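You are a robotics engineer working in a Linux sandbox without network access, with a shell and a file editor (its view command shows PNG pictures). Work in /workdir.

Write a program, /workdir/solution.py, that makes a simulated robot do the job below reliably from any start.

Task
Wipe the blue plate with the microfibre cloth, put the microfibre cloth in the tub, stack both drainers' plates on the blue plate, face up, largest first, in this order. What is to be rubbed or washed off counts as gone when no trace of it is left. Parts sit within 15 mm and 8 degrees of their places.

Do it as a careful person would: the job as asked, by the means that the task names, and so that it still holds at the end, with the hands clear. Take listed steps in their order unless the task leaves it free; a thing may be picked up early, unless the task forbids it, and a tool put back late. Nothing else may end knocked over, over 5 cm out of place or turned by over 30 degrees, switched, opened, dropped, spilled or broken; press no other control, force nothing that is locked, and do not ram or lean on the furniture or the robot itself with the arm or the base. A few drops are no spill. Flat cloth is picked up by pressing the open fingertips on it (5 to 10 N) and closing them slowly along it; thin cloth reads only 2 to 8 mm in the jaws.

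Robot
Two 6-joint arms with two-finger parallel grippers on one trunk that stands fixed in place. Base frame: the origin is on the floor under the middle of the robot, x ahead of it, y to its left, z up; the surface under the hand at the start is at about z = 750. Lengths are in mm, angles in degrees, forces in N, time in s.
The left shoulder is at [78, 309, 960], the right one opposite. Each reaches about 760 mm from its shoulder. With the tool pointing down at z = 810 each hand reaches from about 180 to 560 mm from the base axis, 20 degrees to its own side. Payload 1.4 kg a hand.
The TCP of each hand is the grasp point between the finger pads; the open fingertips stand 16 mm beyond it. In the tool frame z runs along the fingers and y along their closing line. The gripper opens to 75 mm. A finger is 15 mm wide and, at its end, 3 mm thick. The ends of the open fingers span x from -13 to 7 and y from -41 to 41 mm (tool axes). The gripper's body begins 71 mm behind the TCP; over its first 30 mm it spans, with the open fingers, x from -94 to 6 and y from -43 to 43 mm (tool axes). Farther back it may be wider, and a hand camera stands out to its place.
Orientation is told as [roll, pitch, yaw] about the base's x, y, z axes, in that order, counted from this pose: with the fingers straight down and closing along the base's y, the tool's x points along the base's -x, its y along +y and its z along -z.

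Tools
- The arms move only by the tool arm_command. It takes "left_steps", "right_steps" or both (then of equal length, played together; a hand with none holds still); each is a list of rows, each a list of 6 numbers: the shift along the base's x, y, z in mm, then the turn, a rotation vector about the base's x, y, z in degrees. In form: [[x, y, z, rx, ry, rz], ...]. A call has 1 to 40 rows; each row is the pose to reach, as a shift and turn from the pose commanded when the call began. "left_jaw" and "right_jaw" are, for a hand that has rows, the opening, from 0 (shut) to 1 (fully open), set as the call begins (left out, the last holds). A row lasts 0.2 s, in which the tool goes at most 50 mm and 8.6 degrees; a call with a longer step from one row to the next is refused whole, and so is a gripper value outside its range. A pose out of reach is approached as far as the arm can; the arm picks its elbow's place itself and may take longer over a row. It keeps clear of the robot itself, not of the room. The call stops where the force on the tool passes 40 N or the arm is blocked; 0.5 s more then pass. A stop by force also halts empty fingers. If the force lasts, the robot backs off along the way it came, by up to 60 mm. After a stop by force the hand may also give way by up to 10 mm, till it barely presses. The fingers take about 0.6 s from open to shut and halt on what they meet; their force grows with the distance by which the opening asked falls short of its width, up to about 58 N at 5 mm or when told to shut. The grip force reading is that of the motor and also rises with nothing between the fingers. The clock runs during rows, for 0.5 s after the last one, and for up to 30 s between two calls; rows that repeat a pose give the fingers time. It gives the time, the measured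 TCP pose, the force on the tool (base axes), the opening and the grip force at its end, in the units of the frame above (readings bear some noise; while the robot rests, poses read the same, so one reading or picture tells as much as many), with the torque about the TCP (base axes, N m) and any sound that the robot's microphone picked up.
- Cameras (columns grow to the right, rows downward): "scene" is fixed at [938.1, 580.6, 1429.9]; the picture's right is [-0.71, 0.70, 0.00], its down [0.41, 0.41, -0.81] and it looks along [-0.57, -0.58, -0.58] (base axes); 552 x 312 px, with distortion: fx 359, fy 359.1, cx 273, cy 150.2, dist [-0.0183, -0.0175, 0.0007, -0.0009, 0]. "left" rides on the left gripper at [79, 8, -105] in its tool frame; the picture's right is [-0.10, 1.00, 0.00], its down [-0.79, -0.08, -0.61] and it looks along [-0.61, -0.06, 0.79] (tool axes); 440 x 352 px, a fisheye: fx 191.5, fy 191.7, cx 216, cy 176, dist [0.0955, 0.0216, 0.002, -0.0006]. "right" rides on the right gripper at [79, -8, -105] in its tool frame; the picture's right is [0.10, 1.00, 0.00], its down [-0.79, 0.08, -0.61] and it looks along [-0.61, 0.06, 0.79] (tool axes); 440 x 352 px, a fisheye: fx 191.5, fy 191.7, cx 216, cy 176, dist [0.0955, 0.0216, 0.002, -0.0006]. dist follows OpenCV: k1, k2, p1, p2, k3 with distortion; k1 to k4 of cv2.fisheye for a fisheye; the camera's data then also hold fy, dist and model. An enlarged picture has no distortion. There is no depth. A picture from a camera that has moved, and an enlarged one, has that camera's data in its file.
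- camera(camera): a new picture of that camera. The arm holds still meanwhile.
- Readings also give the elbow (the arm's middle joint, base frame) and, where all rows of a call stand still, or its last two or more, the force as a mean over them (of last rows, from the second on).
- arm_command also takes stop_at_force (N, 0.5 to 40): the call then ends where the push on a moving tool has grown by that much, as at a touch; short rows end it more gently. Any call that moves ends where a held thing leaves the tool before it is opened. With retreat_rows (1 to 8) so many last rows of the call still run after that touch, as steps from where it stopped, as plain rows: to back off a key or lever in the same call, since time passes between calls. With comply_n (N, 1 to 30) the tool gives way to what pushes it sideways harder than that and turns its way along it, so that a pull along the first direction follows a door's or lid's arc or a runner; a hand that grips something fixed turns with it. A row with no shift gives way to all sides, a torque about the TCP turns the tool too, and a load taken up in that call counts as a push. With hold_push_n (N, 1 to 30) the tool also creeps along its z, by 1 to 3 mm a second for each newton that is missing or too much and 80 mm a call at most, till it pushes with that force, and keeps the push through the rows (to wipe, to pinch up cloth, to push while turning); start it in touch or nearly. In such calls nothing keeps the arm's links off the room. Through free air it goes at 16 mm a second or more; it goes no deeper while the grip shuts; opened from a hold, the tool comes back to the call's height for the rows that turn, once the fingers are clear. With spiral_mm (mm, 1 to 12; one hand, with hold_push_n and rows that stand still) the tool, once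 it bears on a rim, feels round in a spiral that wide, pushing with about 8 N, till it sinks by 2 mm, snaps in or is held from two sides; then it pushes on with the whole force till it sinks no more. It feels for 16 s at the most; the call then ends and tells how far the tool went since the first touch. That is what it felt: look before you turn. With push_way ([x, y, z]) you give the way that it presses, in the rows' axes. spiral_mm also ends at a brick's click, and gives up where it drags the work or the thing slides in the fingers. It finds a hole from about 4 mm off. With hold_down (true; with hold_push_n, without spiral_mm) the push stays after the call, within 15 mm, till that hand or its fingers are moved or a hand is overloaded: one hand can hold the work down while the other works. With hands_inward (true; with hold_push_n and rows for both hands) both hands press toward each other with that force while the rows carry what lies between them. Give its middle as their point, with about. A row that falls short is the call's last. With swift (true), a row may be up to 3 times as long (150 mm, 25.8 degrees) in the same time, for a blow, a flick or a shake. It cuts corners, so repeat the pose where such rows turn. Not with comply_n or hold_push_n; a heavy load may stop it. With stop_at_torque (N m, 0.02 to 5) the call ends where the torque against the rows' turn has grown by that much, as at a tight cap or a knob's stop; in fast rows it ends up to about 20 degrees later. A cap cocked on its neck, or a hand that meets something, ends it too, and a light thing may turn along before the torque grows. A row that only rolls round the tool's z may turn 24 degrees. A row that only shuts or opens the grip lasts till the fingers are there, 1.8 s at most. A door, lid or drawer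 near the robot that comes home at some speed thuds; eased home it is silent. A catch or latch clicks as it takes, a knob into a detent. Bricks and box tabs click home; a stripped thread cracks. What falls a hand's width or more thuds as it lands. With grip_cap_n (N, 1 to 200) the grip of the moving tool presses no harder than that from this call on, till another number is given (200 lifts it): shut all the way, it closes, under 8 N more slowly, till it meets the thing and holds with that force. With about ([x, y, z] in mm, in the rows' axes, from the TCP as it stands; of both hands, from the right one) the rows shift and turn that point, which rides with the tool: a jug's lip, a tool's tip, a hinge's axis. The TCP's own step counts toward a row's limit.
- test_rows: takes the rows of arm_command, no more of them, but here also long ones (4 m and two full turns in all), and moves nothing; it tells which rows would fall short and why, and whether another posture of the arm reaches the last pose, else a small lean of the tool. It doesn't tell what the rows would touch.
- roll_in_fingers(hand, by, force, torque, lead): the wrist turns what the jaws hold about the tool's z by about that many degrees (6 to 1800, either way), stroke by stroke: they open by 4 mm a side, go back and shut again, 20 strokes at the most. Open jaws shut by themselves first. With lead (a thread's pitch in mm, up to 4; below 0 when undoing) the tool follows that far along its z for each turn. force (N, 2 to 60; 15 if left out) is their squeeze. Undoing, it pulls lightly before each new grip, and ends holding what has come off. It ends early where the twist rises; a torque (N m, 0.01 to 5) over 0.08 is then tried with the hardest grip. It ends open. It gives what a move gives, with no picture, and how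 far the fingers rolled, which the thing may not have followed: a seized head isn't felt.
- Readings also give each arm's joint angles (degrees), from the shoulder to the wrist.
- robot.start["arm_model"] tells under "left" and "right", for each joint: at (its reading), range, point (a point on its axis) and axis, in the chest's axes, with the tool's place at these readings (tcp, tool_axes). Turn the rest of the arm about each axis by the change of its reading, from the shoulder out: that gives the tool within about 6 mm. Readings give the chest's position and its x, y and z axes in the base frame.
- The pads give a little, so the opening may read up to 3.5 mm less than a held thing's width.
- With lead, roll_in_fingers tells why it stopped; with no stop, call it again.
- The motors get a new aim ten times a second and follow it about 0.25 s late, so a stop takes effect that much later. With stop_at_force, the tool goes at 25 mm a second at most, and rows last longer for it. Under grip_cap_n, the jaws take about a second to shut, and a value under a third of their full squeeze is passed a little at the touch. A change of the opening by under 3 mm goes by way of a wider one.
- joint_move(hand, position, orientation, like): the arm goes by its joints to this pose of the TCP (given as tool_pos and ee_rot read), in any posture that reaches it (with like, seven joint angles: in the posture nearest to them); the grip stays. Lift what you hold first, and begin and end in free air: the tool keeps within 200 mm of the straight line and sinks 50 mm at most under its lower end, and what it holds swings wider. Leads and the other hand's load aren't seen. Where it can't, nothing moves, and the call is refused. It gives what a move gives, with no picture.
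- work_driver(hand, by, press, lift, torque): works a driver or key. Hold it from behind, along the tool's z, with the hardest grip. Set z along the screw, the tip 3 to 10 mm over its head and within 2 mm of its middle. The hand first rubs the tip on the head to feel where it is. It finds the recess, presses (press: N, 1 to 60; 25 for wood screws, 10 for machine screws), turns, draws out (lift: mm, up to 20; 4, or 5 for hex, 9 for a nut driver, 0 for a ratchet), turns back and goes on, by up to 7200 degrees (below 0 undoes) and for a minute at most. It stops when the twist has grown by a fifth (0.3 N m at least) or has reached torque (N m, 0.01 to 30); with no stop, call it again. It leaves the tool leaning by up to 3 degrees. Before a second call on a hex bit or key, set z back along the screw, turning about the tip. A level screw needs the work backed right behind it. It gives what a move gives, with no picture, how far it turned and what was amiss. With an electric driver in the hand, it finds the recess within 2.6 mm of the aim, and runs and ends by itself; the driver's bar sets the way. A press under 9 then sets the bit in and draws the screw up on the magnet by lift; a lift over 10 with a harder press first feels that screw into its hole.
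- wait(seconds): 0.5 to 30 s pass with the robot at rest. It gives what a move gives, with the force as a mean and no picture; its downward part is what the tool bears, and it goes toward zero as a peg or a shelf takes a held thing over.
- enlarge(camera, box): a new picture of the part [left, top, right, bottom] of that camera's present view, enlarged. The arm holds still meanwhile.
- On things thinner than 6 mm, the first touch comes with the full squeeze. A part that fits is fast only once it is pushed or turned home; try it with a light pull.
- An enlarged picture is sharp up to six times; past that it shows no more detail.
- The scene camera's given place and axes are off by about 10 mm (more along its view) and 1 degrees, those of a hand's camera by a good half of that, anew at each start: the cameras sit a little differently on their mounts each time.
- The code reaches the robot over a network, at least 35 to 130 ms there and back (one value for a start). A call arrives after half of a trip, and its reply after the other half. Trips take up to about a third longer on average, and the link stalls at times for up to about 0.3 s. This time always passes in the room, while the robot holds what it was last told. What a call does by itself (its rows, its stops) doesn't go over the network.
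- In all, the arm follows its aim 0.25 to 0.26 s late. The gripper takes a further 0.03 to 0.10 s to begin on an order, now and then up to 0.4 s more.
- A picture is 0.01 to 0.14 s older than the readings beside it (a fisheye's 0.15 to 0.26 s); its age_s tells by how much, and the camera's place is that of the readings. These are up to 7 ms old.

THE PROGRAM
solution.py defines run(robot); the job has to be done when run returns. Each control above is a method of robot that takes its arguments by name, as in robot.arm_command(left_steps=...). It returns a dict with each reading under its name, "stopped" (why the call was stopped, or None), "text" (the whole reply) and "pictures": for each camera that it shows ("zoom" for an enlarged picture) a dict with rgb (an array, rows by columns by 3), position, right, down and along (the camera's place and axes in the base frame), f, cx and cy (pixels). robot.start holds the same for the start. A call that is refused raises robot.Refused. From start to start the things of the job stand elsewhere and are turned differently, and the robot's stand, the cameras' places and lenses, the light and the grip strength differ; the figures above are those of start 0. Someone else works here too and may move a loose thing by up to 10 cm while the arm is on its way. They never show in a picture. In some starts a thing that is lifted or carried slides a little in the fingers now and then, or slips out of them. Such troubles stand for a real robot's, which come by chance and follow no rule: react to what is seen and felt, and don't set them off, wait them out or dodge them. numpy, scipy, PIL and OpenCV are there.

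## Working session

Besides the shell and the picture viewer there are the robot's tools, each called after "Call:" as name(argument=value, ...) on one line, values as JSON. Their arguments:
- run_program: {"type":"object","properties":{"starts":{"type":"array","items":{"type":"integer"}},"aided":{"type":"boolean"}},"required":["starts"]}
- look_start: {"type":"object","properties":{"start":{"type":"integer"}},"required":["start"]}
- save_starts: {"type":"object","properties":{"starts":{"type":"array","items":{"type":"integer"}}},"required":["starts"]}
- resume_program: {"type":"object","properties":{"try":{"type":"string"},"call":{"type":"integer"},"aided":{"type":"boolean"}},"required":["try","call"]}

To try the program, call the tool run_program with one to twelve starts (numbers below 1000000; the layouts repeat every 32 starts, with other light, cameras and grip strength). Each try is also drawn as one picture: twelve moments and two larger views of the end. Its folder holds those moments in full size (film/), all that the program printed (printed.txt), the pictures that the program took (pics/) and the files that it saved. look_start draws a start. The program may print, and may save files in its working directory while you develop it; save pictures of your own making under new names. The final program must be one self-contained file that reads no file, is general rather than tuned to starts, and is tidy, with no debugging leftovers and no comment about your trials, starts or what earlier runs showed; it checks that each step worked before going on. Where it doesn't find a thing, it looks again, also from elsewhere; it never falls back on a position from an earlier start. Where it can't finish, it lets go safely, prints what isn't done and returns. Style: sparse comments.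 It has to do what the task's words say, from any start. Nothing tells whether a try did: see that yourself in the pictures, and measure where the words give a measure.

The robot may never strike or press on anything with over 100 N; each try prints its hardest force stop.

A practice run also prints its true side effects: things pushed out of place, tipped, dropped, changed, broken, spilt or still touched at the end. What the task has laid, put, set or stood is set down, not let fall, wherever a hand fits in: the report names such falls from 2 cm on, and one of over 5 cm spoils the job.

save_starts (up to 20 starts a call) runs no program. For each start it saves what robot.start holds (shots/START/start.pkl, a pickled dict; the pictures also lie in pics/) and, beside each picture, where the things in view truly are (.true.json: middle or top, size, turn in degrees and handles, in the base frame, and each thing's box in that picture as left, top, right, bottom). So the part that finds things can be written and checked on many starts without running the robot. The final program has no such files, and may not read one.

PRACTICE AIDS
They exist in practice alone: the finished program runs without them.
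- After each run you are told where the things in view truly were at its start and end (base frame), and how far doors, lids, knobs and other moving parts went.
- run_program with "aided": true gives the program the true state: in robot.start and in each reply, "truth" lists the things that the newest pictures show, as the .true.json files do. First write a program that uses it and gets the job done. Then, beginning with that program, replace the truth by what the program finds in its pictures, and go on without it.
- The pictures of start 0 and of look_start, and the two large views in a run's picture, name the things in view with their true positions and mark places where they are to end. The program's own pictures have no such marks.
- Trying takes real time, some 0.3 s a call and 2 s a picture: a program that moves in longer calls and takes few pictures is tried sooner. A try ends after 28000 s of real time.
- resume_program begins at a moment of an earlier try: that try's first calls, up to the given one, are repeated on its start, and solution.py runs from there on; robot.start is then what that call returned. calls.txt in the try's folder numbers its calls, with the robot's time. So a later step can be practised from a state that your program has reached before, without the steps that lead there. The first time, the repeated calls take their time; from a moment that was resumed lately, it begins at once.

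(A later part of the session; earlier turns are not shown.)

```bash
cd /workdir; ls; wc -l src/*.py; cat build.sh; cat src/room.py
```

```text
__pycache__
build.sh
cast.py
cast2.pkl
cast2.py
cast3.py
cast4.py
dev.py
drags.py
ed.py
ends.py
mock.py
mock2.py
mont.py
old
pics
pl.py
plan.py
rp.py
runs
shots
show_truth.py
show_truth2.py
showlog.py
slides.py
solution.py
solution_019.py
src
src_v15
src_v16
src_v17
start0
sv.py
t1.py
t10.py
t11.py
t2.py
t3.py
t4.py
t5.py
t6.py
t7.py
t8.py
t9.py
x1.py
x2.py
x3.py
x4.py
x5.py
zs.py
  146 src/arm.py
   64 src/cam.py
  230 src/cloth.py
   99 src/debug.py
   36 src/e1.py
   20 src/e2.py
   85 src/e3.py
   28 src/e4.py
   12 src/e5.py
   17 src/e6.py
   21 src/e_common.py
   62 src/explore_motion.py
  139 src/fit.py
   73 src/inject.py
  143 src/kin.py
  111 src/kin_old.py
   34 src/main.py
  320 src/plates.py
  204 src/room.py
  114 src/things.py
 1958 total
#!/bin/bash
# usage: build.sh [final | "python lines to append"]
cd /workdir/src
cat kin.py cam.py fit.py things.py arm.py room.py cloth.py plates.py main.py > ../solution.py
if [ "$1" != final ]; then cat debug.py >> ../solution.py; echo "$1" >> ../solution.py; fi
python3 -m py_compile ../solution.py && wc -l ../solution.py


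# ---------------------------------------------------------------- seeing the table and moving over it

def cloth_colours(rgb, lightest):
    """Where a picture has the yellow of the cloth's face, and where the grey of its back and hem."""
    r, g, b = np.moveaxis(cv2.GaussianBlur(rgb, (0, 0), 1) + 1.0, -1, 0)
    even = (g > 0.76 * r) & (g < 1.25 * r)
    return even & (b < 0.55 * g), even & (g < lightest) & (b < 1.2 * g)


class Room:
    """What is known of the things on the table, and the moves and looks that go by it."""

    def __init__(self, robot):
        self.robot = robot
        self.mishaps = Trouble, robot.Refused
        readings = dict(robot.start)
        self.arms = [Arm(robot, side, readings) for side in ('left', 'right')]
        self.stack, self.tub = blue_plate(), tub()
        self.racks = {arm: drainer(arm.side) for arm in self.arms}
        self.groups = []
        self.scene_offsets = {}

    def other(self, arm):
        return self.arms[arm is self.arms[0]]

    def plates(self, but=None):
        return [shape for group in self.groups if group is not but for shape in group.shapes
                if isinstance(shape, Plate)]

    def obstacles(self, spare=()):
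        parts = [part for group in self.groups for part in group.shapes + group.fittings if part not in spare]
        return cKDTree(np.vstack([np.zeros(3)] + [part.body() for part in parts]))

    @staticmethod
    def slack(arm, q, obstacles, load=None):
        """Millimetres to the nearest thing in this posture, a degree to a joint limit counting as three."""
        margin = arm.chain.margin(q)
        if margin < 0:
            return 3 * margin - 30
        T, centres, radii = arm.balls(q)
        if load:
            extra = load(T)
            centres, radii = np.vstack([centres, extra]), np.r_[radii, np.zeros(len(extra))]
        return min(3 * margin, (np.minimum(obstacles.query(centres)[0], centres[:, 2] - TABLE) - radii).min())

    def choose(self, arm, options, spare=(), load=None, enough=25):
        """The best of several (cost, poses): cheap, within reach and clear of things."""
        obstacles = self.obstacles(spare)
        best, worth, room = None, -np.inf, -np.inf
        for cost, poses in sorted(options, key=lambda option: option[0]):
            if enough - cost <= worth:
                break
            least = min(self.slack(arm, arm.solve(T), obstacles, load) for T in poses)
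            if min(least, enough) - cost > worth:
                best, worth, room = poses, min(least, enough) - cost, least
        if room < -3:
            raise Trouble(f'no room for the {arm.side} hand')
        return best

    def stance(self, arm, point, radius=0.0):
        """The most upright pose in which the hand can work within a radius about a point, and above it."""
        ahead = azimuth(point - arm.chain.base)
        shifts = [np.zeros(3), 60 * UP] + [radius * heading(ahead + a) for a in range(0, 360, 60) if radius]
        options = [(lean / 3 + abs(turn) / 10, [leaning(point + shift, lean, ahead + turn) for shift in shifts])
                   for lean in range(5, 60, 5) for turn in range(-70, 71, 10)]
        return self.choose(arm, options, self.stack.shapes + self.tub.shapes)[0]

    def travel(self, arm, goal, load=None, **options):
        """Goes to a pose by the joints, raising the arm on the way as much as is needed."""
        start, end = arm.q, arm.solve(goal)
        if arm.chain.margin(end) < 0:
            raise Trouble(f'out of the {arm.side} hand\'s reach')
        obstacles, t = self.obstacles(), np.linspace(0, 1, 21)[1:, None]
        best, least = None, np.inf
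        for shoulder in (0, 5, 10, 16, 24):
            for elbow in (0, 12, -12):
                for first, last in ((0, 1), (0.25, 1), (0, 0.75), (0.25, 0.75)):
                    cost = shoulder + abs(elbow) / 2 + 8 * (1 + first - last)
                    if cost >= least:
                        continue
                    bump = np.minimum(1, 3.5 * np.minimum(t, 1 - t)) * [0, -shoulder, elbow, 0, 0, 0]
                    route = start + (end - start) * np.clip((t - first) / (last - first), 0, 1) + bump
                    slack = np.array([self.slack(arm, q, obstacles, load) for q in route])
                    cost += (np.maximum(0, 40 - slack) ** 2).sum() / 25
                    if cost < least:
                        best, least = route, cost
        arm.follow([arm.balls(q)[0] for q in best[:-1]] + [goal], **options)

    def park(self, arm):
        T = leaning([280, -250 * arm.sign, 1020], 25, 0)
        if not arm.near(T, 30):
            self.travel(arm, T)

    def withdraw(self):
        """Draws each low hand back along its fingers, and up."""
        for arm in self.arms:
            if arm.T[2, 3] < TABLE + 215:
                T = backed(arm.T, 30)
                with suppress(*self.mishaps):
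                    arm.follow([T, shifted(T, 55 * UP)], speed=15)

    def face(self, arm, target, distance, side=0.0, load=None, **options):
        """Brings the hand's camera before a point; `side` turns the direction that it is seen from."""
        ahead = azimuth(target - arm.chain.base) + side
        views = [(lean / 4 + abs(turn) / 4 + more / 8, [vantage(arm, target, distance + more, lean, ahead + turn)])
                 for lean in range(5, 60, 10) for turn in range(-45, 46, 15) for more in (0, 50, 100)]
        self.travel(arm, self.choose(arm, views, load=load, enough=40)[0], load, **options)

    def sight(self, arm, group, doubt=1.0, stray=3.0, own=(), screens=(), view=None, good=0.65, needed=None):
        """Fits a group to a picture and corrects both its place and the hand's. Searches widely if need be.

        doubt scales how far the hand may be off, stray is how far the group may be, and `own` are the freedoms
        of its single shapes. Tells whether it was found, and with it the shape numbered `needed`.
        """
        view = view or arm.look()
        eye, best, merit = view.T[:3, 3], None, -1.0
        for scale, reach, loose, tries in ((doubt, stray, 1, 3000), (1.0, stray, 2.5, 9000), (1.0, 65, 1, 9000)):
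            freedoms = [(spin(2.5 * scale * way, eye), None) for way in np.eye(3)]
            freedoms += [(slide(7 * scale * way), None) for way in np.eye(3)]
            freedoms += [(slide(reach * way), None) for way in np.eye(3)[:2]]
            freedoms += [(spin(min(reach / 3, 9) * UP, group.middle), None)]
            freedoms += [(loose * twist, which) for twist, which in own]
            fit = Fit(view, group.shapes, freedoms, self.plates(but=group) + list(screens), tries)
            score = fit.score if needed is None else min(fit.score, fit.found[needed] + 0.05)
            if score > merit + 0.05:
                best, merit = fit, score
            if merit > good:
                break
        if merit < 0.45 or needed is not None and best.found[needed] < 0.5:
            return False
        back = inv(best.motion(np.s_[:6])[0])
        shapes = [shape.at(back @ M) for shape, M in zip(group.shapes, best.motion())]
        group.move(back @ best.motion(np.s_[:9])[0]).shapes = shapes
        arm.correct(back, group)
        view.T = back @ view.T
        return True

    def find(self, arm, group, load=None, **options):
        """Sights a group from where the hand is, or else from other sides."""
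        sides = [0, -35, 35]
        while not self.sight(arm, group, **options):
            if not sides:
                raise Trouble(f'the {group.name} is not seen as it should be')
            self.face(arm, group.middle + 40 * UP, 380, sides.pop(0), load)
            options.update(doubt=1.0, view=None, screens=())

    def overview(self, group):
        """How far from its place the fixed camera sees a group, or None."""
        view = View(self.robot.camera(camera='scene')['pictures']['scene'])
        offset = self.scene_offsets.get(group.name, np.zeros(3))
        view.T = shifted(view.T, -offset)
        freedoms = [slide([50, 0, 0]), slide([0, 50, 0]), spin(6 * UP, group.middle)]
        fit = Fit(view, group.shapes, [(twist, None) for twist in freedoms])
        return offset + apply(fit.motion()[0], group.middle) - group.middle if fit.score > 0.35 else None

    def mark(self, arm, group):
        """Sights a group from close by, and has the fixed camera note it for when the hand's view is blocked."""
        self.face(arm, group.middle + 20 * UP, 290, jaw=75)
        self.find(arm, group, stray=8)
        offset = self.overview(group)
        if offset is not None:
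            self.scene_offsets[group.name] = offset

    def has_moved(self, group):
        """Whether the fixed camera sees a marked group elsewhere now; if so, its place is put right."""
        offset = self.overview(group) if group.name in self.scene_offsets else None
        if offset is None or np.linalg.norm(offset - self.scene_offsets[group.name]) < 18:
            return False
        group.move(pose(np.eye(3), offset - self.scene_offsets[group.name]))
        return True

    def survey(self):
        """Raises the hands, and searches the table before the robot for the plate, the drainers and the tub."""
        for arm in self.arms:
            if arm.T[2, 3] < 980:
                arm.follow([shifted(arm.T, UP * (990 - arm.T[2, 3]))], jaw=75)
            arm.follow([leaning([280, -170 * arm.sign, 1020], 25, 0)], jaw=75)
            arm.calibrate()
        left, right = self.arms
        self.groups = []
        for arm, group, x, y, yaw in ((left, self.stack, 470, 0, 0), (left, self.racks[left], 390, 310, -90),
                                      (right, self.racks[right], 390, -310, 90), (left, self.tub, 610, 230, 0)):
            self.find(arm, group.move(pose(rot(yaw * UP), [x, y, TABLE]) @ inv(group.T)), stray=65)
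            self.groups.append(group)
        self.find(right, self.stack, stray=8)

    def cloth_patch(self, view, height):
        """The points of a level plane behind which a picture shows the cloth, with their depths inside that patch."""
        for rack in self.racks.values():
            for part in rack.shapes + rack.fittings:
                view.cover(part.outline(12), 4)
        rgb, shown, points = view.plan([500, 0, height], 1100, 3)
        yellow, grey = cloth_colours(rgb, 85)
        mask = shown & (yellow | grey) & (np.abs(points[..., 0] - 520) < 260)
        mask = cv2.morphologyEx(mask.astype(np.uint8), cv2.MORPH_CLOSE, np.ones((3, 3)))
        mask = cv2.morphologyEx(mask, cv2.MORPH_OPEN, np.ones((5, 5)))
        count, labels = cv2.connectedComponents(mask)
        votes = np.bincount(labels.ravel(), (mask * (1 + 4 * yellow)).ravel(), count)
        patch = (labels == votes.argmax()) & (mask > 0)
        if patch.sum() * 9 < 2500:
            return None
        return points[patch], cv2.distanceTransform(patch.astype(np.uint8), cv2.DIST_L2, 3)[patch]
```

```bash
cd /workdir; cat src/arm.py; cat src/cloth.py
```

```text
# ---------------------------------------------------------------- the arms

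TIPS = 16.0
FINGER = np.array([[7.5, 23.9, -53.5], [5.5, 8.2, -9.3], [6.8, 2.7, 15.9],
                   [5.6, 0.5, 16.5], [-6.7, 0.3, 15.3], [-46.8, 2.3, -31.0]])
HAND_BALLS = np.array(
    [[-12, 0, -25, 16], [-12, 0, -52, 24], [-42, 0, -52, 24], [-72, 0, -60, 24], [30, 0, -112, 9], [86, 0, -113, 26]]
    + [[x, y, -86, 17] for x in (-80, -44, -9) for y in (-28, 28)] + [[-44, 0, z, 31] for z in (-120, -150, -180)],
    float)


class Trouble(Exception):
    """A step did not work."""


class Arm:
    """One arm. Its poses are true ones, as far as `error` (a turn and a shift from the readings) is known."""

    def __init__(self, robot, side, readings):
        self.robot, self.side, self.readings = robot, side, readings
        self.sign = 1 if side == 'right' else -1
        chest = pose(np.array(readings['chest axes']).T, readings['chest position'])
        self.chain = Chain(robot.start['arm_model'][side], chest)
        self.mount = frame([-0.609, 0.06 * self.sign, 0.791], [-0.787, 0.078 * self.sign, -0.612],
                           [79, -7.7 * self.sign, -104.8])
        self.error, self.errors = np.eye(4), {}

    def read(self, name):
        return self.readings[f'{self.side}_{name}']

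    def true(self, T):
        return pose(self.error[:3, :3] @ T[:3, :3], T[:3, 3] + self.error[:3, 3])

    def as_read(self, T):
        return pose(self.error[:3, :3].T @ T[:3, :3], T[:3, 3] - self.error[:3, 3])

    @property
    def T(self):
        R = Rotation.from_euler('xyz', self.read('ee_rot'), degrees=True).as_matrix()
        return self.true(pose(R @ TOOL_DOWN, self.read('tool_pos')))

    @property
    def q(self):
        return np.array(self.read('joint angles'))[self.chain.used]

    def near(self, T, within):
        return np.linalg.norm(gap(self.T, T)) < within

    def correct(self, M, group):
        """Notes that the hand is truly at M @ T, here at this group."""
        read, true = self.as_read(self.T), M @ self.T
        self.error = self.errors[group.name] = pose(true[:3, :3] @ read[:3, :3].T, true[:3, 3] - read[:3, 3])

    def expect(self, group):
        self.error = self.errors.get(group.name, self.error)

    def solve(self, T):
        return self.chain.solve(self.as_read(T))

    def balls(self, q):
        """The tool's pose, and the centres and radii of balls that stand for the hand, wrist and forearm."""
        T, joints, _ = self.chain.forward(q)
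        T, (elbow, pitch, yaw) = self.true(T), joints[2:5] + self.error[:3, 3]
        links = [yaw, (yaw + pitch) / 2, pitch] + [pitch + (elbow - pitch) * t for t in (0.2, 0.4, 0.6)]
        return T, np.vstack([apply(T, HAND_BALLS[:, :3]), links]), np.r_[HAND_BALLS[:, 3], 40, 36, 45, 34, 34, 34]

    def command(self, rows, jaw=None, **options):
        if jaw is not None:
            options[self.side + '_jaw'] = float(np.clip(jaw / 75, 0, 1))
        options[self.side + '_steps'] = np.round(rows, 3).tolist()
        self.readings.update(self.robot.arm_command(**options))
        return self.readings['stopped']

    def grip(self, opening, rows=3, **options):
        self.command(np.zeros((rows, 6)), opening, **options)
        return self.read('opening')

    def follow(self, poses, speed=36.0, turn=7.0, **options):
        """Goes through the poses, easing in and out, at so many mm and degrees a row."""
        poses = [self.as_read(T) for T in [self.T, *poses]]
        cost = np.array([max(np.linalg.norm(d[:3]) / speed, np.linalg.norm(d[3:]) / turn, 1e-6)
                         for d in map(gap, poses, poses[1:])])
        ends = np.r_[0, np.cumsum(cost)]
        n = int(np.ceil(ends[-1] + (1 if ends[-1] > 0.5 else 0)))
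        steps = np.minimum(1, 0.5 + 0.5 * np.minimum(np.arange(n), np.arange(n)[::-1]))
        path = [poses[0]]
        for s in np.cumsum(steps) / steps.sum() * ends[-1]:
            i = min(np.searchsorted(ends, s), len(cost)) - 1
            path.append(between(poses[i], poses[i + 1], (s - ends[i]) / cost[i]))
        for k in range(0, n, 40):
            stopped = self.command([gap(path[k], T) for T in path[k + 1:k + 41]], **options)
            if stopped:
                raise Trouble(f'the {self.side} hand was {stopped}')

    def settle(self, T, within=1.5):
        """Takes out what the soft joints have left of the way to T."""
        for _ in range(3):
            d = gap(self.T, T)
            if np.linalg.norm(d[:3]) < within and np.linalg.norm(d[3:]) < 0.7 * within:
                break
            self.follow([T], speed=15)

    def look(self):
        view = View(self.robot.camera(camera=self.side)['pictures'][self.side])
        view.T = self.T @ self.mount
        half = self.read('opening') / 2
        sections = ((-7, 7), (0, 3), 16), ((-94, 7), (2, 26), -62), ((-94, 7), (2, 26), -74)
        for s in (-1, 1):
            view.cover(apply(self.T, [[x, s * (half + y), z] for xs, ys, z in sections for x in xs for y in ys]), 2)
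        view.cover(apply(self.T, [[x, y, z] for x in (-94, 7) for y in (-45, 45) for z in (-68, -125)]))
        return view

    def magnify(self, points):
        """An enlarged picture of the part of the view that holds these points."""
        view = self.look()
        px = view.project(points)
        box = np.clip([px.min(0), px.max(0)], 0, view.size - 1)
        zoom = View(self.robot.enlarge(camera=self.side, box=[int(c) for c in box.ravel()])['pictures']['zoom'])
        zoom.T = view.T @ inv(view.stated) @ zoom.stated
        return zoom

    def calibrate(self):
        """Finds where the camera sits on the hand, from the outline of the open fingers."""
        view = View(self.robot.camera(camera=self.side)['pictures'][self.side])
        view.T = self.mount
        fingers = [(FINGER + [0, self.read('opening') / 2, 0]) * [1, s, 1] for s in (-1, 1)]
        freedoms = [(slide(size * way), None) for size, way in zip((4, 4, 8), self.mount[:3, :3].T)]
        freedoms += [(spin(0.4 * way, self.mount[:3, 3]), None) for way in np.eye(3)]
        fit = Fit(view, [Line(f[part]) for f in fingers for part in np.s_[:3, 2:5, 4:]], freedoms)
        if fit.score > 0.5:
            self.mount = inv(fit.motion()[0]) @ self.mount
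        return fit.score > 0.5


def leaning(point, lean, bearing):
    """A tool pose that leans from straight down toward a bearing."""
    z = heading(bearing) * np.sin(np.radians(lean)) - UP * np.cos(np.radians(lean))
    return frame(z, heading(bearing + 90), point)


def vantage(arm, target, distance, lean, bearing):
    """A tool pose whose camera has the target in the clear part of its picture."""
    R = leaning(np.zeros(3), lean, bearing)[:3, :3]
    return pose(R, target - R @ (distance * unit([-0.27, 0, 1]) + arm.mount[:3, 3]))


# ---------------------------------------------------------------- the cloth

CARRY = TABLE + 190
PRESS = dict(hold_push_n=5, push_way=[0, 0, -1])


def hanging(T):
    """Points that stand for the cloth hanging from a hand."""
    return T[:3, 3] + [radius * heading(a) - drop * UP for radius, drop in ((45, 40), (55, 100))
                       for a in range(0, 360, 45)]


def specks(rgb, where):
    """The number of small pale spots in a part of a picture: spots that no bright streak runs through."""
    tones = np.log(cv2.GaussianBlur(rgb.astype(np.float32), (0, 0), 1.2) + 15)
    ground = np.zeros_like(tones)
    for angle in range(0, 180, 15):
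        ends = np.rint(12 + np.outer([-12, 12], heading(angle)[:2])).astype(int).tolist()
        streak = cv2.line(np.zeros((25, 25), np.uint8), *map(tuple, ends), 1)
        ground = np.maximum(ground, cv2.morphologyEx(tones, cv2.MORPH_OPEN, streak))
    red, green, blue = np.moveaxis(tones - ground, -1, 0)
    return cv2.connectedComponents((where & (red + green > 0.16) & (red > blue)).astype(np.uint8))[0] - 1


class Wiping:
    """Wipes the blue plate and puts the cloth in the tub."""

    def __init__(self, room):
        self.room = room
        self.holder = None
        self.spot = self.source = None
        self.wipes = 0
        self.clean = self.wiped = self.stowed = False

    @property
    def due(self):
        return ['wipe the blue plate'] * (not self.wiped) + ['put the cloth in the tub'] * (not self.stowed)

    def locate(self, arm):
        """The middle of the cloth as this hand sees it now."""
        patch = self.room.cloth_patch(arm.look(), TABLE + 28)
        if patch is None:
            raise Trouble('the cloth is not in sight')
        return np.average(patch[0], 0, patch[1])

    def floor(self, point):
        """The point of the table, the plate's well or the tub's floor under a point."""
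        for group, radius, height in ((self.room.stack, 110, BLUE.floor), (self.room.tub, 100, 4)):
            if np.linalg.norm((point - group.middle) * LEVEL) < radius:
                return point * LEVEL + (TABLE + height) * UP
        return point * LEVEL + TABLE * UP

    def reaches(self, arm, point):
        try:
            self.room.stance(arm, self.floor(point) + 30 * UP)
        except Trouble:
            return False
        return True

    def above(self, arm, T, height):
        """A pose at that height over T, leaning as little more as the arm needs."""
        point, way = T[:3, 3] * LEVEL + height * UP, azimuth(-T[:3, 0])
        lean, back = np.degrees(np.arccos(-T[2, 2])), unit((arm.chain.base - T[:3, 3]) * LEVEL)
        options = [(more / 2 + near / 2, [leaning(point + near * back, lean + more, way)])
                   for more in range(0, 45, 5) for near in (0, 20, 40)]
        return self.room.choose(arm, options)[0]

    def search(self):
        """Finds the cloth with either hand, from where they are and then from over the table."""
        room = self.room
        for y in (None, 0, 200):
            for arm in room.arms[::-1]:
                if y is not None:
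                    room.park(room.other(arm))
                    room.face(arm, np.array([560, -y * arm.sign, TABLE]), 400)
                with suppress(Trouble):
                    return self.locate(arm)
        raise Trouble('the cloth is not to be seen')

    def take(self):
        """Pinches up the cloth, if possible with the hand that is to use it next."""
        room = self.room
        spot = self.search() if self.spot is None else self.spot
        self.spot = None
        arm = room.arms[0 if self.wiped else 1]
        if not self.reaches(arm, spot):
            arm = room.other(arm)
        room.park(room.other(arm))
        room.mark(arm, self.target(arm))
        for _ in range(4):
            room.face(arm, spot, 240)
            before, spot = spot, self.locate(arm)
            if np.linalg.norm(spot - before) < 35:
                break
        else:
            raise Trouble('the cloth is not seen lying in one place')
        for _ in range(3):
            T = room.stance(arm, self.floor(spot) + 30 * UP)
            room.travel(arm, shifted(T, 60 * UP))
            before, spot = spot, self.locate(arm)
            if np.linalg.norm(spot - before) < 55:
                break
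        arm.follow([T], speed=15)
        arm.command(np.zeros((6, 6)), **PRESS)
        arm.grip(0, 2, grip_cap_n=18)
        self.holder, self.source = arm, T
        self.rise(arm, T)

    def rise(self, arm, T):
        """Takes the push off the cloth and lifts it."""
        arm.follow([shifted(arm.T, 90 * UP)], speed=25)
        arm.follow([self.above(arm, T, CARRY)], speed=25)
        self.check_grip(arm)

    def check_grip(self, arm):
        if arm.read('opening') < 1.2:
            self.holder = None
            raise Trouble('the cloth is not in the hand')

    def target(self, arm):
        """Where this hand brings the cloth. Only the left one reaches the tub, so it takes over on the plate."""
        return self.room.tub if self.wiped and arm.side == 'left' else self.room.stack

    def lower(self, arm, height, radius=0.0, short=0.0):
        """Brings the hanging cloth over the middle of its target, and down till the hand is at that height."""
        room, group = self.room, self.target(arm)
        arm.expect(group)
        for _ in range(4):
            back = unit((arm.chain.base - group.middle) * LEVEL)
            T = room.stance(arm, group.middle * LEVEL + short * back + height * UP, radius)
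            room.travel(arm, self.above(arm, T, CARRY), hanging, speed=28)
            self.check_grip(arm)
            if not room.has_moved(group):
                break
        arm.follow([shifted(T, 70 * UP), T], speed=20)
        return T

    def wipe(self, arm):
        """Rubs the plate's well in spirals. The soft arm strays under the push, so each one is centred anew."""
        T = self.lower(arm, TABLE + 36, 50)
        for radius, rows in ((30, 24), (48, 40), (-50, 40)):
            t = np.linspace(0, 1, rows + 1)[1:]
            radii = np.interp(t, (0, 0.2, 0.6, 0.85, 1), (0, abs(radius), abs(radius), 12, 0))
            centring = (T[:3, 3] - arm.T[:3, 3]) * LEVEL
            arm.command([np.r_[centring * min(1, 8 * s) + r * heading(np.sign(radius) * 1080 * s), 0, 0, 0]
                         for r, s in zip(radii, t)], **PRESS)
            self.check_grip(arm)
        self.rise(arm, T)

    def crumbs(self, arm):
        """How many pale specks this hand's camera sees in the blue plate's well."""
        room = self.room
        room.find(arm, room.stack, stray=10)
        well = Plate(BLUE._replace(radius=75), room.stack.middle + BLUE.floor * UP, UP)
        rgb, shown, points = arm.magnify(well.outline(24)).plan(well.centre, 150, 0.5)
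        return specks(rgb, shown & (np.linalg.norm(points - well.centre, axis=-1) < 62))

    def aside(self, arm):
        """Holds the cloth beside the plate, where it does not hide it."""
        middle = self.room.stack.middle * LEVEL + CARRY * UP
        options = [(abs(way - 75) / 5 + lean / 5, [leaning(middle + 190 * heading(-way * arm.sign), lean, 0)])
                   for way in range(30, 190, 15) for lean in range(20, 60, 10)]
        self.room.travel(arm, self.room.choose(arm, options, load=hanging)[0], hanging, speed=28)

    def clings(self, arm):
        """Whether something of the cloth's colours hangs under a fingertip."""
        view = arm.look()
        cloth = np.logical_or(*cloth_colours(view.rgb, 150))
        for side in (-1, 1):
            tip = apply(arm.T, [0, side * arm.read('opening') / 2, TIPS])
            px = view.project([tip - drop * (UP + fan * arm.T[:3, 1])
                               for drop in range(10, 36, 2) for fan in (-0.3, -0.15, 0, 0.15, 0.3)])
            u, v = np.rint(px[view.shows(px)]).astype(int).T
            if cloth[v, u].sum() > 0.5 * len(px):
                return True
        return False

    def lay(self, arm, T):
        """Opens the hand and lifts it. A cloth that comes up with it is let down once more."""
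        self.holder, self.spot = None, T[:3, 3]
        way_up = [shifted(T, 60 * UP), self.above(arm, T, CARRY)]
        arm.grip(75, 2)
        arm.follow(way_up, speed=20)
        if self.clings(arm):
            arm.follow([way_up[0], T], speed=20, jaw=20)
            arm.follow(way_up, speed=20, jaw=75)

    def in_tub(self, arm):
        """Whether all that is seen of the cloth can lie within the tub's rim, however high it stands."""
        room = self.room
        room.face(arm, room.tub.middle + 30 * UP, 280)
        view = arm.look()
        room.find(arm, room.tub, view=view)
        patch = room.cloth_patch(view, TABLE + TUB_SIZE[2])
        if patch is None:
            self.spot = None
            return False
        self.spot = np.average(patch[0], 0, patch[1])
        rays = view.T[:3, 3] - patch[0]
        places = [apply(inv(room.tub.T), patch[0] + rays * (rise / rays[:, 2:])) for rise in (0, 15, 30)]
        return (np.abs(places)[..., :2] < TUB_SIZE[:2] / 2 + 5).all(-1).any(0).mean() > 0.97

    def step(self):
        """Does what is due next."""
        room, arm = self.room, self.holder
        if arm is None:
            self.take()
        elif not self.wiped:
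            self.wipe(arm)
            self.aside(arm)
            self.wipes += 1
            self.clean = self.crumbs(room.other(arm)) == 0
            self.wiped = self.clean or self.wipes == 3
        else:
            self.lay(arm, self.lower(arm, TABLE + 52, short=15))
            if self.target(arm) is room.tub:
                self.stowed = self.in_tub(arm)
                if not self.stowed:
                    raise Trouble('the cloth does not lie in the tub')

    def let_go(self):
        """Lays a cloth that is still held back where it was taken."""
        arm = self.holder
        if arm is not None:
            T = shifted(self.source, 15 * UP)
            self.room.travel(arm, self.above(arm, T, CARRY), hanging, speed=28)
            arm.follow([shifted(T, 70 * UP), T], speed=20)
            self.lay(arm, T)
```

```bash
cd /workdir; cat src/cam.py; cat cast2.py; cat cast4.py; cat src/main.py; cat src/debug.py
```

```text
# ---------------------------------------------------------------- cameras

class View:
    """A picture with its camera's pose and lens."""

    def __init__(self, picture):
        self.rgb = np.asarray(picture['rgb'])
        self.T = self.stated = frame(picture['along'], picture['down'], picture['position'])
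        self.f = np.array([picture['f'], picture.get('fy', picture['f'])], float)
        self.c = np.array([picture['cx'], picture['cy']], float)
        self.model = picture.get('model')
        self.dist = np.asarray(picture.get('dist', np.zeros(5)), float)
        self.size = np.array(self.rgb.shape[1::-1])
        self.clear = np.ones(self.rgb.shape[:2], bool)
        self.clear[:3] = self.clear[-3:] = self.clear[:, :3] = self.clear[:, -3:] = False
        if self.model == 'fisheye':
            v, u = np.indices(self.clear.shape)
            self.clear &= np.hypot(u - self.c[0], v - self.c[1]) < 1.15 * self.f[0]

    @cached_property
    def edges(self):
        return Edges(self.rgb)

    def shows(self, px):
        u, v = np.moveaxis(np.clip(np.rint(px), 0, self.size - 1).astype(int), -1, 0)
        return self.clear[v, u]

    def cover(self, points, margin=5):
        """Marks the convex body with these corners as standing in the way."""
        t = np.linspace(0, 1, 7)[:, None, None, None]
        px = self.project((points[:, None] * t + points * (1 - t)).reshape(-1, 3))
        hull = cv2.convexHull(np.clip(px, -2000, 2000).astype(np.int32))
        mask = cv2.fillConvexPoly(np.zeros(self.clear.shape, np.uint8), hull, 1)
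        self.clear &= cv2.polylines(mask, [hull], True, 1, 2 * margin) == 0

    def pixels(self, P):
        """Pixels of points given in the camera's frame."""
        k = self.dist
        if self.model == 'fisheye':
            r = np.hypot(P[..., 0], P[..., 1]) + 1e-9
            t = np.arctan2(r, P[..., 2])
            s = np.minimum(t, 1.6) ** 2
            xy = P[..., :2] * (t * (1 + s * (k[0] + s * (k[1] + s * (k[2] + s * k[3])))) / r)[..., None]
        else:
            xy = P[..., :2] / np.maximum(P[..., 2:], 1e-3)
            if self.model == 'radial':
                x, y = xy[..., 0], xy[..., 1]
                s = np.minimum(x * x + y * y, 1.5)
                g = 1 + s * (k[0] + s * (k[1] + s * k[4]))
                xy = np.stack([x * g + 2 * k[2] * x * y + k[3] * (s + 2 * x * x),
                               y * g + k[2] * (s + 2 * y * y) + 2 * k[3] * x * y], -1)
        return xy * self.f + self.c

    def project(self, points):
        return self.pixels(apply(inv(self.T), points))

    def plan(self, middle, size, step):
        """The level square about a point, as seen from above: its colours, where it is in sight, and its points."""
        ticks = np.arange(-size / 2, size / 2 + step, step)
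        points = middle + np.stack([*np.meshgrid(ticks, ticks, indexing='ij'), np.zeros((len(ticks),) * 2)], -1)
        px = self.project(points).astype(np.float32)
        return cv2.remap(self.rgb, px, None, cv2.INTER_LINEAR), self.shows(px), points
import glob,sys,re
from showlog import *
np.set_printoptions(precision=2,suppress=True)
def balance(rgb):
    c=cv2.GaussianBlur(rgb,(0,0),1.5).reshape(-1,3)+1.0
    w=c[c.min(1)>=np.percentile(c.min(1),97)].mean(0); return w.mean()/w
def patch(v,height,gain,new):
    v=viewof(v.__dict__)
    if new: v.rgb=np.clip(v.rgb*gain,0,255).astype(np.uint8)
    rgb,shown,points=v.plan([500,0,height],1100,3)
    r,g,b=np.moveaxis(cv2.GaussianBlur(rgb,(0,0),1)+1.0,-1,0)
    even=(g>(0.78 if new else 0.76)*r)&(g<1.25*r)
    yellow=even&(b<(0.45 if new else 0.55)*g); grey=even&(g<85)&(b<(1.25 if new else 1.2)*g)
    mask=shown&(yellow|grey)&(np.abs(points[...,0]-520)<260)
    mask=cv2.morphologyEx(mask.astype(np.uint8),cv2.MORPH_CLOSE,np.ones((3,3)))
    mask=cv2.morphologyEx(mask,cv2.MORPH_OPEN,np.ones((5,5)))
    n,l=cv2.connectedComponents(mask)
    votes=np.bincount(l.ravel(),(mask*(1+4*yellow)).ravel(),n)
    p=(l==votes.argmax())&(mask>0)
    if not p.any(): return 0,0,0,np.full(2,np.nan)
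    d=cv2.distanceTransform(p.astype(np.uint8),cv2.DIST_L2,3)[p]
    s=np.sort(votes)[::-1]*9
    return p.sum()*9,s[0],s[1] if n>1 else 0,np.average(points[p],0,d)[:2]
out=[]
for d in sorted(glob.glob('runs/01[3-8]_*')+glob.glob('runs/034_*')):
    try: L=entries(d)
    except Exception: continue
    if len(L)<3 or not L[0][0].startswith('survey'): continue
    gains=[balance(L[k][1]['rgb']) for k in (0,1)]
    tr=open(d+'/trace.txt').read()
    for k,e in enumerate(L):
        if e[0]!='patch': continue
        v=viewof(e[1]); side=int(np.allclose(v.f,L[1][1]['f']) and np.allclose(v.c,L[1][1]['c']))
        if np.allclose(L[0][1]['f'],L[1][1]['f']) and np.allclose(L[0][1]['c'],L[1][1]['c']):
            sides=[m for m in re.findall(r' ([lr]) n\d+',tr[:tr.index(f'patch#{k} ')])]; side=int(sides[-1]=='r')
            if k<10: side=int(k==7 or L[k-1][0]!='patch')
        h=np.reshape(e[2][0],(-1,3))[0,2] if e[2] and len(e[2][0]) else 778
        o,n=patch(v,h,None,0),patch(v,h,gains[side],1)
        m=re.search(rf'patch#{k} .*T:cloth \[([-\d.]+), ([-\d.]+)',tr); t=np.array([float(m[1]),float(m[2])]) if m else np.full(2,np.nan)
        out.append((d[5:],k,side,o,n,t))
pickle.dump(out,open('cast2.pkl','wb'))
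print(len(out))
for d,k,side,o,n,t in out:
    if not np.linalg.norm(o[3]-n[3])<10 or n[1]<25000 or n[2]>9000: print(d,k,side,'old',o[0],o[3].round(),'new',n[0],int(n[1]),int(n[2]),n[3].round(),t)
print(np.percentile([n[0] for *_,n,t in out],[5,10,50,90]),np.percentile([n[2] for *_,n,t in out],[50,90,99,100]))
import re,sys
from showlog import *
np.set_printoptions(precision=1,suppress=True)
def balance(rgb):
    c=cv2.GaussianBlur(rgb,(0,0),1.5).reshape(-1,3)+1.0
    w=c[c.min(1)>=np.percentile(c.min(1),97)].mean(0); return w.mean()/w
D=[];cache={}
for d,k,side,o,n,t in pickle.load(open('cast2.pkl','rb')):
    if d not in cache: cache={d:entries('runs/'+d)}
    L=cache[d]; e=L[k]; v=viewof(e[1]); v.rgb=np.clip(v.rgb*balance(L[side][1]['rgb']),0,255).astype(np.uint8)
    h=np.reshape(e[2][0],(-1,3))[0,2] if e[2] and len(e[2][0]) else 778
    rgb,shown,points=v.plan([500,0,h],1100,3)
    D.append((d,k,cv2.GaussianBlur(rgb,(0,0),1),shown&(np.abs(points[...,0]-520)<260),h,t,o))
P=points[...,:2]
for bl,dark in ((1.45,85),(1.45,100)):
    R=[]
    for d,k,rgb,ok,h,t,o in D:
        r,g,b=np.moveaxis(rgb+1.0,-1,0)
        even=(g>0.78*r)&(g<1.25*r); yellow=even&(b<0.5*g); grey=even&(g<dark)&(b<bl*g)
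        mask=cv2.morphologyEx((ok&(yellow|grey)).astype(np.uint8),cv2.MORPH_CLOSE,np.ones((3,3)))
        mask=cv2.morphologyEx(mask,cv2.MORPH_OPEN,np.ones((5,5)))
        n,l=cv2.connectedComponents(mask)
        depth=cv2.distanceTransform(mask,cv2.DIST_L2,3); votes=np.bincount(l.ravel(),(depth*(1+4*(yellow&(b<0.4*g)&(g>45)))).ravel(),n)
        p=(l==votes.argmax())&(mask>0); s=np.sort(votes)[::-1]
        c=np.average(P[p],0,cv2.distanceTransform(p.astype(np.uint8),cv2.DIST_L2,3)[p]) if p.any() else np.full(2,np.nan)
        R.append((s[0],s[1] if n>1 else 0,np.linalg.norm(c-t),np.linalg.norm(o[3]-t),p.sum()*9))
    R=np.array(R); true=~(R[:,2]>200)
    print(bl,dark,'best',np.percentile(R[true,0],[0,2,10,50]),'second',np.percentile(R[true,1],[50,90,100]),'err',np.nanpercentile(R[true,2],[50,90,97,100]),'old',np.nanpercentile(R[true,3],[50,90,97,100]))
    if bl==1.45 and dark==85: print([(D[i][0],D[i][1],int(R[i,0]),int(R[i,1]),int(R[i,2]) if R[i,2]==R[i,2] else None) for i in np.where(~true|(R[:,1]>4000)|(R[:,0]<20000))[0]])


# ---------------------------------------------------------------- the job

def work(room, job):
    """Runs a job's steps, drawing back and trying again after a mishap, till it is done or gets no further."""
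    setbacks = Counter()
    while job.due and setbacks[len(job.due)] < 7:
        try:
            job.step()
        except room.mishaps as mishap:
            print(f'Setback: {mishap}')
            setbacks[len(job.due)] += 1
            room.withdraw()
    job.let_go()


def run(robot):
    room = Room(robot)
    wiping, stacking = Wiping(room), Stacking(room)
    try:
        room.survey()
        work(room, wiping)
        if not wiping.due:
            work(room, stacking)
    except room.mishaps as mishap:
        print(f'Stopped: {mishap}')
    for arm in room.arms:
        with suppress(*room.mishaps):
            room.park(arm)
    undone = wiping.due + stacking.due + [f'centre the {name}' for name in stacking.askew]
    if wiping.wiped and not wiping.clean:
        undone.insert(0, 'get the last specks off the blue plate')
    print('Not done: ' + ', '.join(undone) if undone else 'Done.')


import pickle, traceback, time as _time, functools
np.set_printoptions(precision=1, suppress=True, linewidth=200)
_LOG, _TXT, _ST = [], open('trace.txt', 'w'), dict(depth=0, calls=0, room=None, names=[])
def _say(*a):
    r = _ST['room']; t = r.arms[0].readings['time'] if r else 0
    print('%6.1f c%-3d' % (t, _ST['calls']) + ' ' * _ST['depth'], *a, file=_TXT, flush=True)
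def _truth(name, near=None):
    ts = [t for t in _ST['room'].arms[0].readings.get('truth') or [] if t['name'] == name]
    if not ts: return None
    return ts[0] if near is None else min(ts, key=lambda t: np.linalg.norm(np.array(t['centre']) - near))
def _tr():
    st = _ST.get('stacking'); out = ''
    k = _ST.get('kind')
    if k is not None:
        arm = st.arm; b = _truth('blue plate')
        if st.held is not None: _ST['near'] = st.held.at(arm.T).centre
        elif 'pick' not in _ST['names']: _ST['near'] = st.room.stack.middle + 200 * UP
        t = _truth(k.name, _ST['near'])
        if t:
            _ST['near'] = np.array(t['centre'])
            out = 'T:%s %s tilt %s' % (k.name[:5], np.array(t['centre']) - (np.array(b['centre']) * LEVEL if b else 0), t['tilt'])
    else:
        t = _truth('microfibre cloth'); b = _truth('blue plate')
        if t: out = 'T:cloth %s top %s blue %s' % (t['centre'], t.get('top_z'), b and b['centre'][:2])
    return out
def _wrap(cls, name, after=None):
    f = getattr(cls, name)
    @functools.wraps(f)
    def g(self, *a, **k):
        if cls.__name__ == 'Stacking': _ST['stacking'] = self
        if name == 'pick' and a:
            p = self.room.racks[a[0]].shapes[0]; _ST['kind'], _ST['near'] = p.kind, p.centre
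        (name in ('stance', 'overview', 'has_moved', 'approach', 'sight_held')) or _say('>', name, *[getattr(x, 'side', None) or getattr(x, 'name', None) or '' for x in a]); _ST['depth'] += 1; _ST['names'].append(name)
        try:
            r = f(self, *a, **k)
            if after: _say('<', name, after(self, r, *a))
            return r
        except Exception as e:
            _say('!!', name, repr(e)); raise
        finally:
            _ST['depth'] -= 1; _ST['names'].pop()
    setattr(cls, name, g)
_init = Room.__init__
def _i(self, robot): _init(self, robot); _ST['room'] = self
Room.__init__ = _i
_cmd = Arm.command
def _c(self, rows, jaw=None, **o):
    T0 = self.T; r = _cmd(self, rows, jaw, **o); _ST['calls'] += 1
    txt = [l for l in self.readings['text'].split('\n') if any(w in l for w in ('reach', 'sound', 'heard', 'thud', 'clear of', 'slid', 'slip'))]
    _say(self.side[0], 'n%d' % len(rows), '' if jaw is None else 'jaw%d' % jaw, 'push' if 'hold_push_n' in o else '', self.T[:3, 3].round(), 'lag', (np.array(rows[-1][:3]) - gap(T0, self.T)[:3]).round(),
         'op', self.read('opening'), 'F', np.round(self.read('contact_force')), _tr(), r or '', *txt)
    return r
Arm.command = _c
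_look = Arm.look
def _l(self): _ST['calls'] += 1; v = _look(self); _ST['view'] = v; return v
Arm.look = _l
def _keep(name, view, *sets):
    d = {k: v for k, v in view.__dict__.items() if k != 'edges'}; d['clear'] = d['clear'].copy()
    _LOG.append((name, d, sets))
    with open('log.pkl', 'ab') as f: pickle.dump(_LOG[-1], f)
_fit = Fit.__init__
def _f(self, view, shapes, freedoms, screens=(), tries=3000):
    _fit(self, view, shapes, freedoms, screens, tries)
    new = [s.at(M) for s, M in zip(shapes, self.motion())]
    name = '/'.join(_ST['names'][-2:])
    _say('fit#%d' % len(_LOG), name, '%.2f' % self.score, self.found, 'x', self.x[:9], '' if tries == 3000 else 'WIDE')
    _keep(name + ' %.2f' % self.score, view, [s.outline(60) for s in new], [s.outline(60) for s in shapes])
Fit.__init__ = _f
_patch = Room.cloth_patch
def _p(self, view, height):
    r = _patch(self, view, height)
    _say('patch#%d' % len(_LOG), None if r is None else (len(r[0]) * 9, np.average(r[0], 0, r[1])), _tr())
    _keep('patch', view, [] if r is None else [r[0][::5]]); return r
Room.cloth_patch = _p
_mag = Arm.magnify
_ov = Room.overview
def _o(self, g): _ST['calls'] += 1; return _ov(self, g)
Room.overview = _o
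def _m(self, points):
    z = _mag(self, points); _ST['calls'] += 1; _say('zoom#%d' % len(_LOG)); _keep('zoom', z, [points]); return z
Arm.magnify = _m
def _stack(self, r, *a):
    s = self.room.stack.shapes
    return '%s top-under %s n %s top z %.1f %s' % (r, s[-1].centre - s[-2].centre, s[-1].normal[:2] * 57.3, s[-1].centre[2], _tr())
for _n in 'survey face mark withdraw'.split(): _wrap(Room, _n)
for _n in 'overview has_moved'.split(): _wrap(Room, _n, lambda s, r, *a: r)
for _n in 'take wipe aside lay let_go'.split(): _wrap(Wiping, _n)
for _n in 'crumbs in_tub clings'.split(): _wrap(Wiping, _n, lambda s, r, *a: r)
_wrap(Room, 'stance', lambda s, r, *a: 'lean %.0f bearing %.0f' % (np.degrees(np.arccos(-r[2, 2])), azimuth(-r[:3, 0])))
for _n in 'pick place release nudge let_go'.split(): _wrap(Stacking, _n)
_wrap(Stacking, 'approach', lambda s, r, *a: r)
_wrap(Stacking, 'sight_held', lambda s, r, *a: 'centre %s slope %.1f pivot %.1f depth %.1f' % (s.held.centre, np.degrees(np.arcsin(-s.held.normal[2])), np.degrees(np.arctan2(s.held.centre[0], np.hypot(*s.held.centre[1:]))), s.held.kind.radius - np.linalg.norm(np.cross(s.held.centre, s.held.normal)) + 16))
_wrap(Stacking, 'misfit', _stack)
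_run = run
def run(robot):
    try: _run(robot)
    except Exception: _say(traceback.format_exc()); print(traceback.format_exc()[-400:])
```

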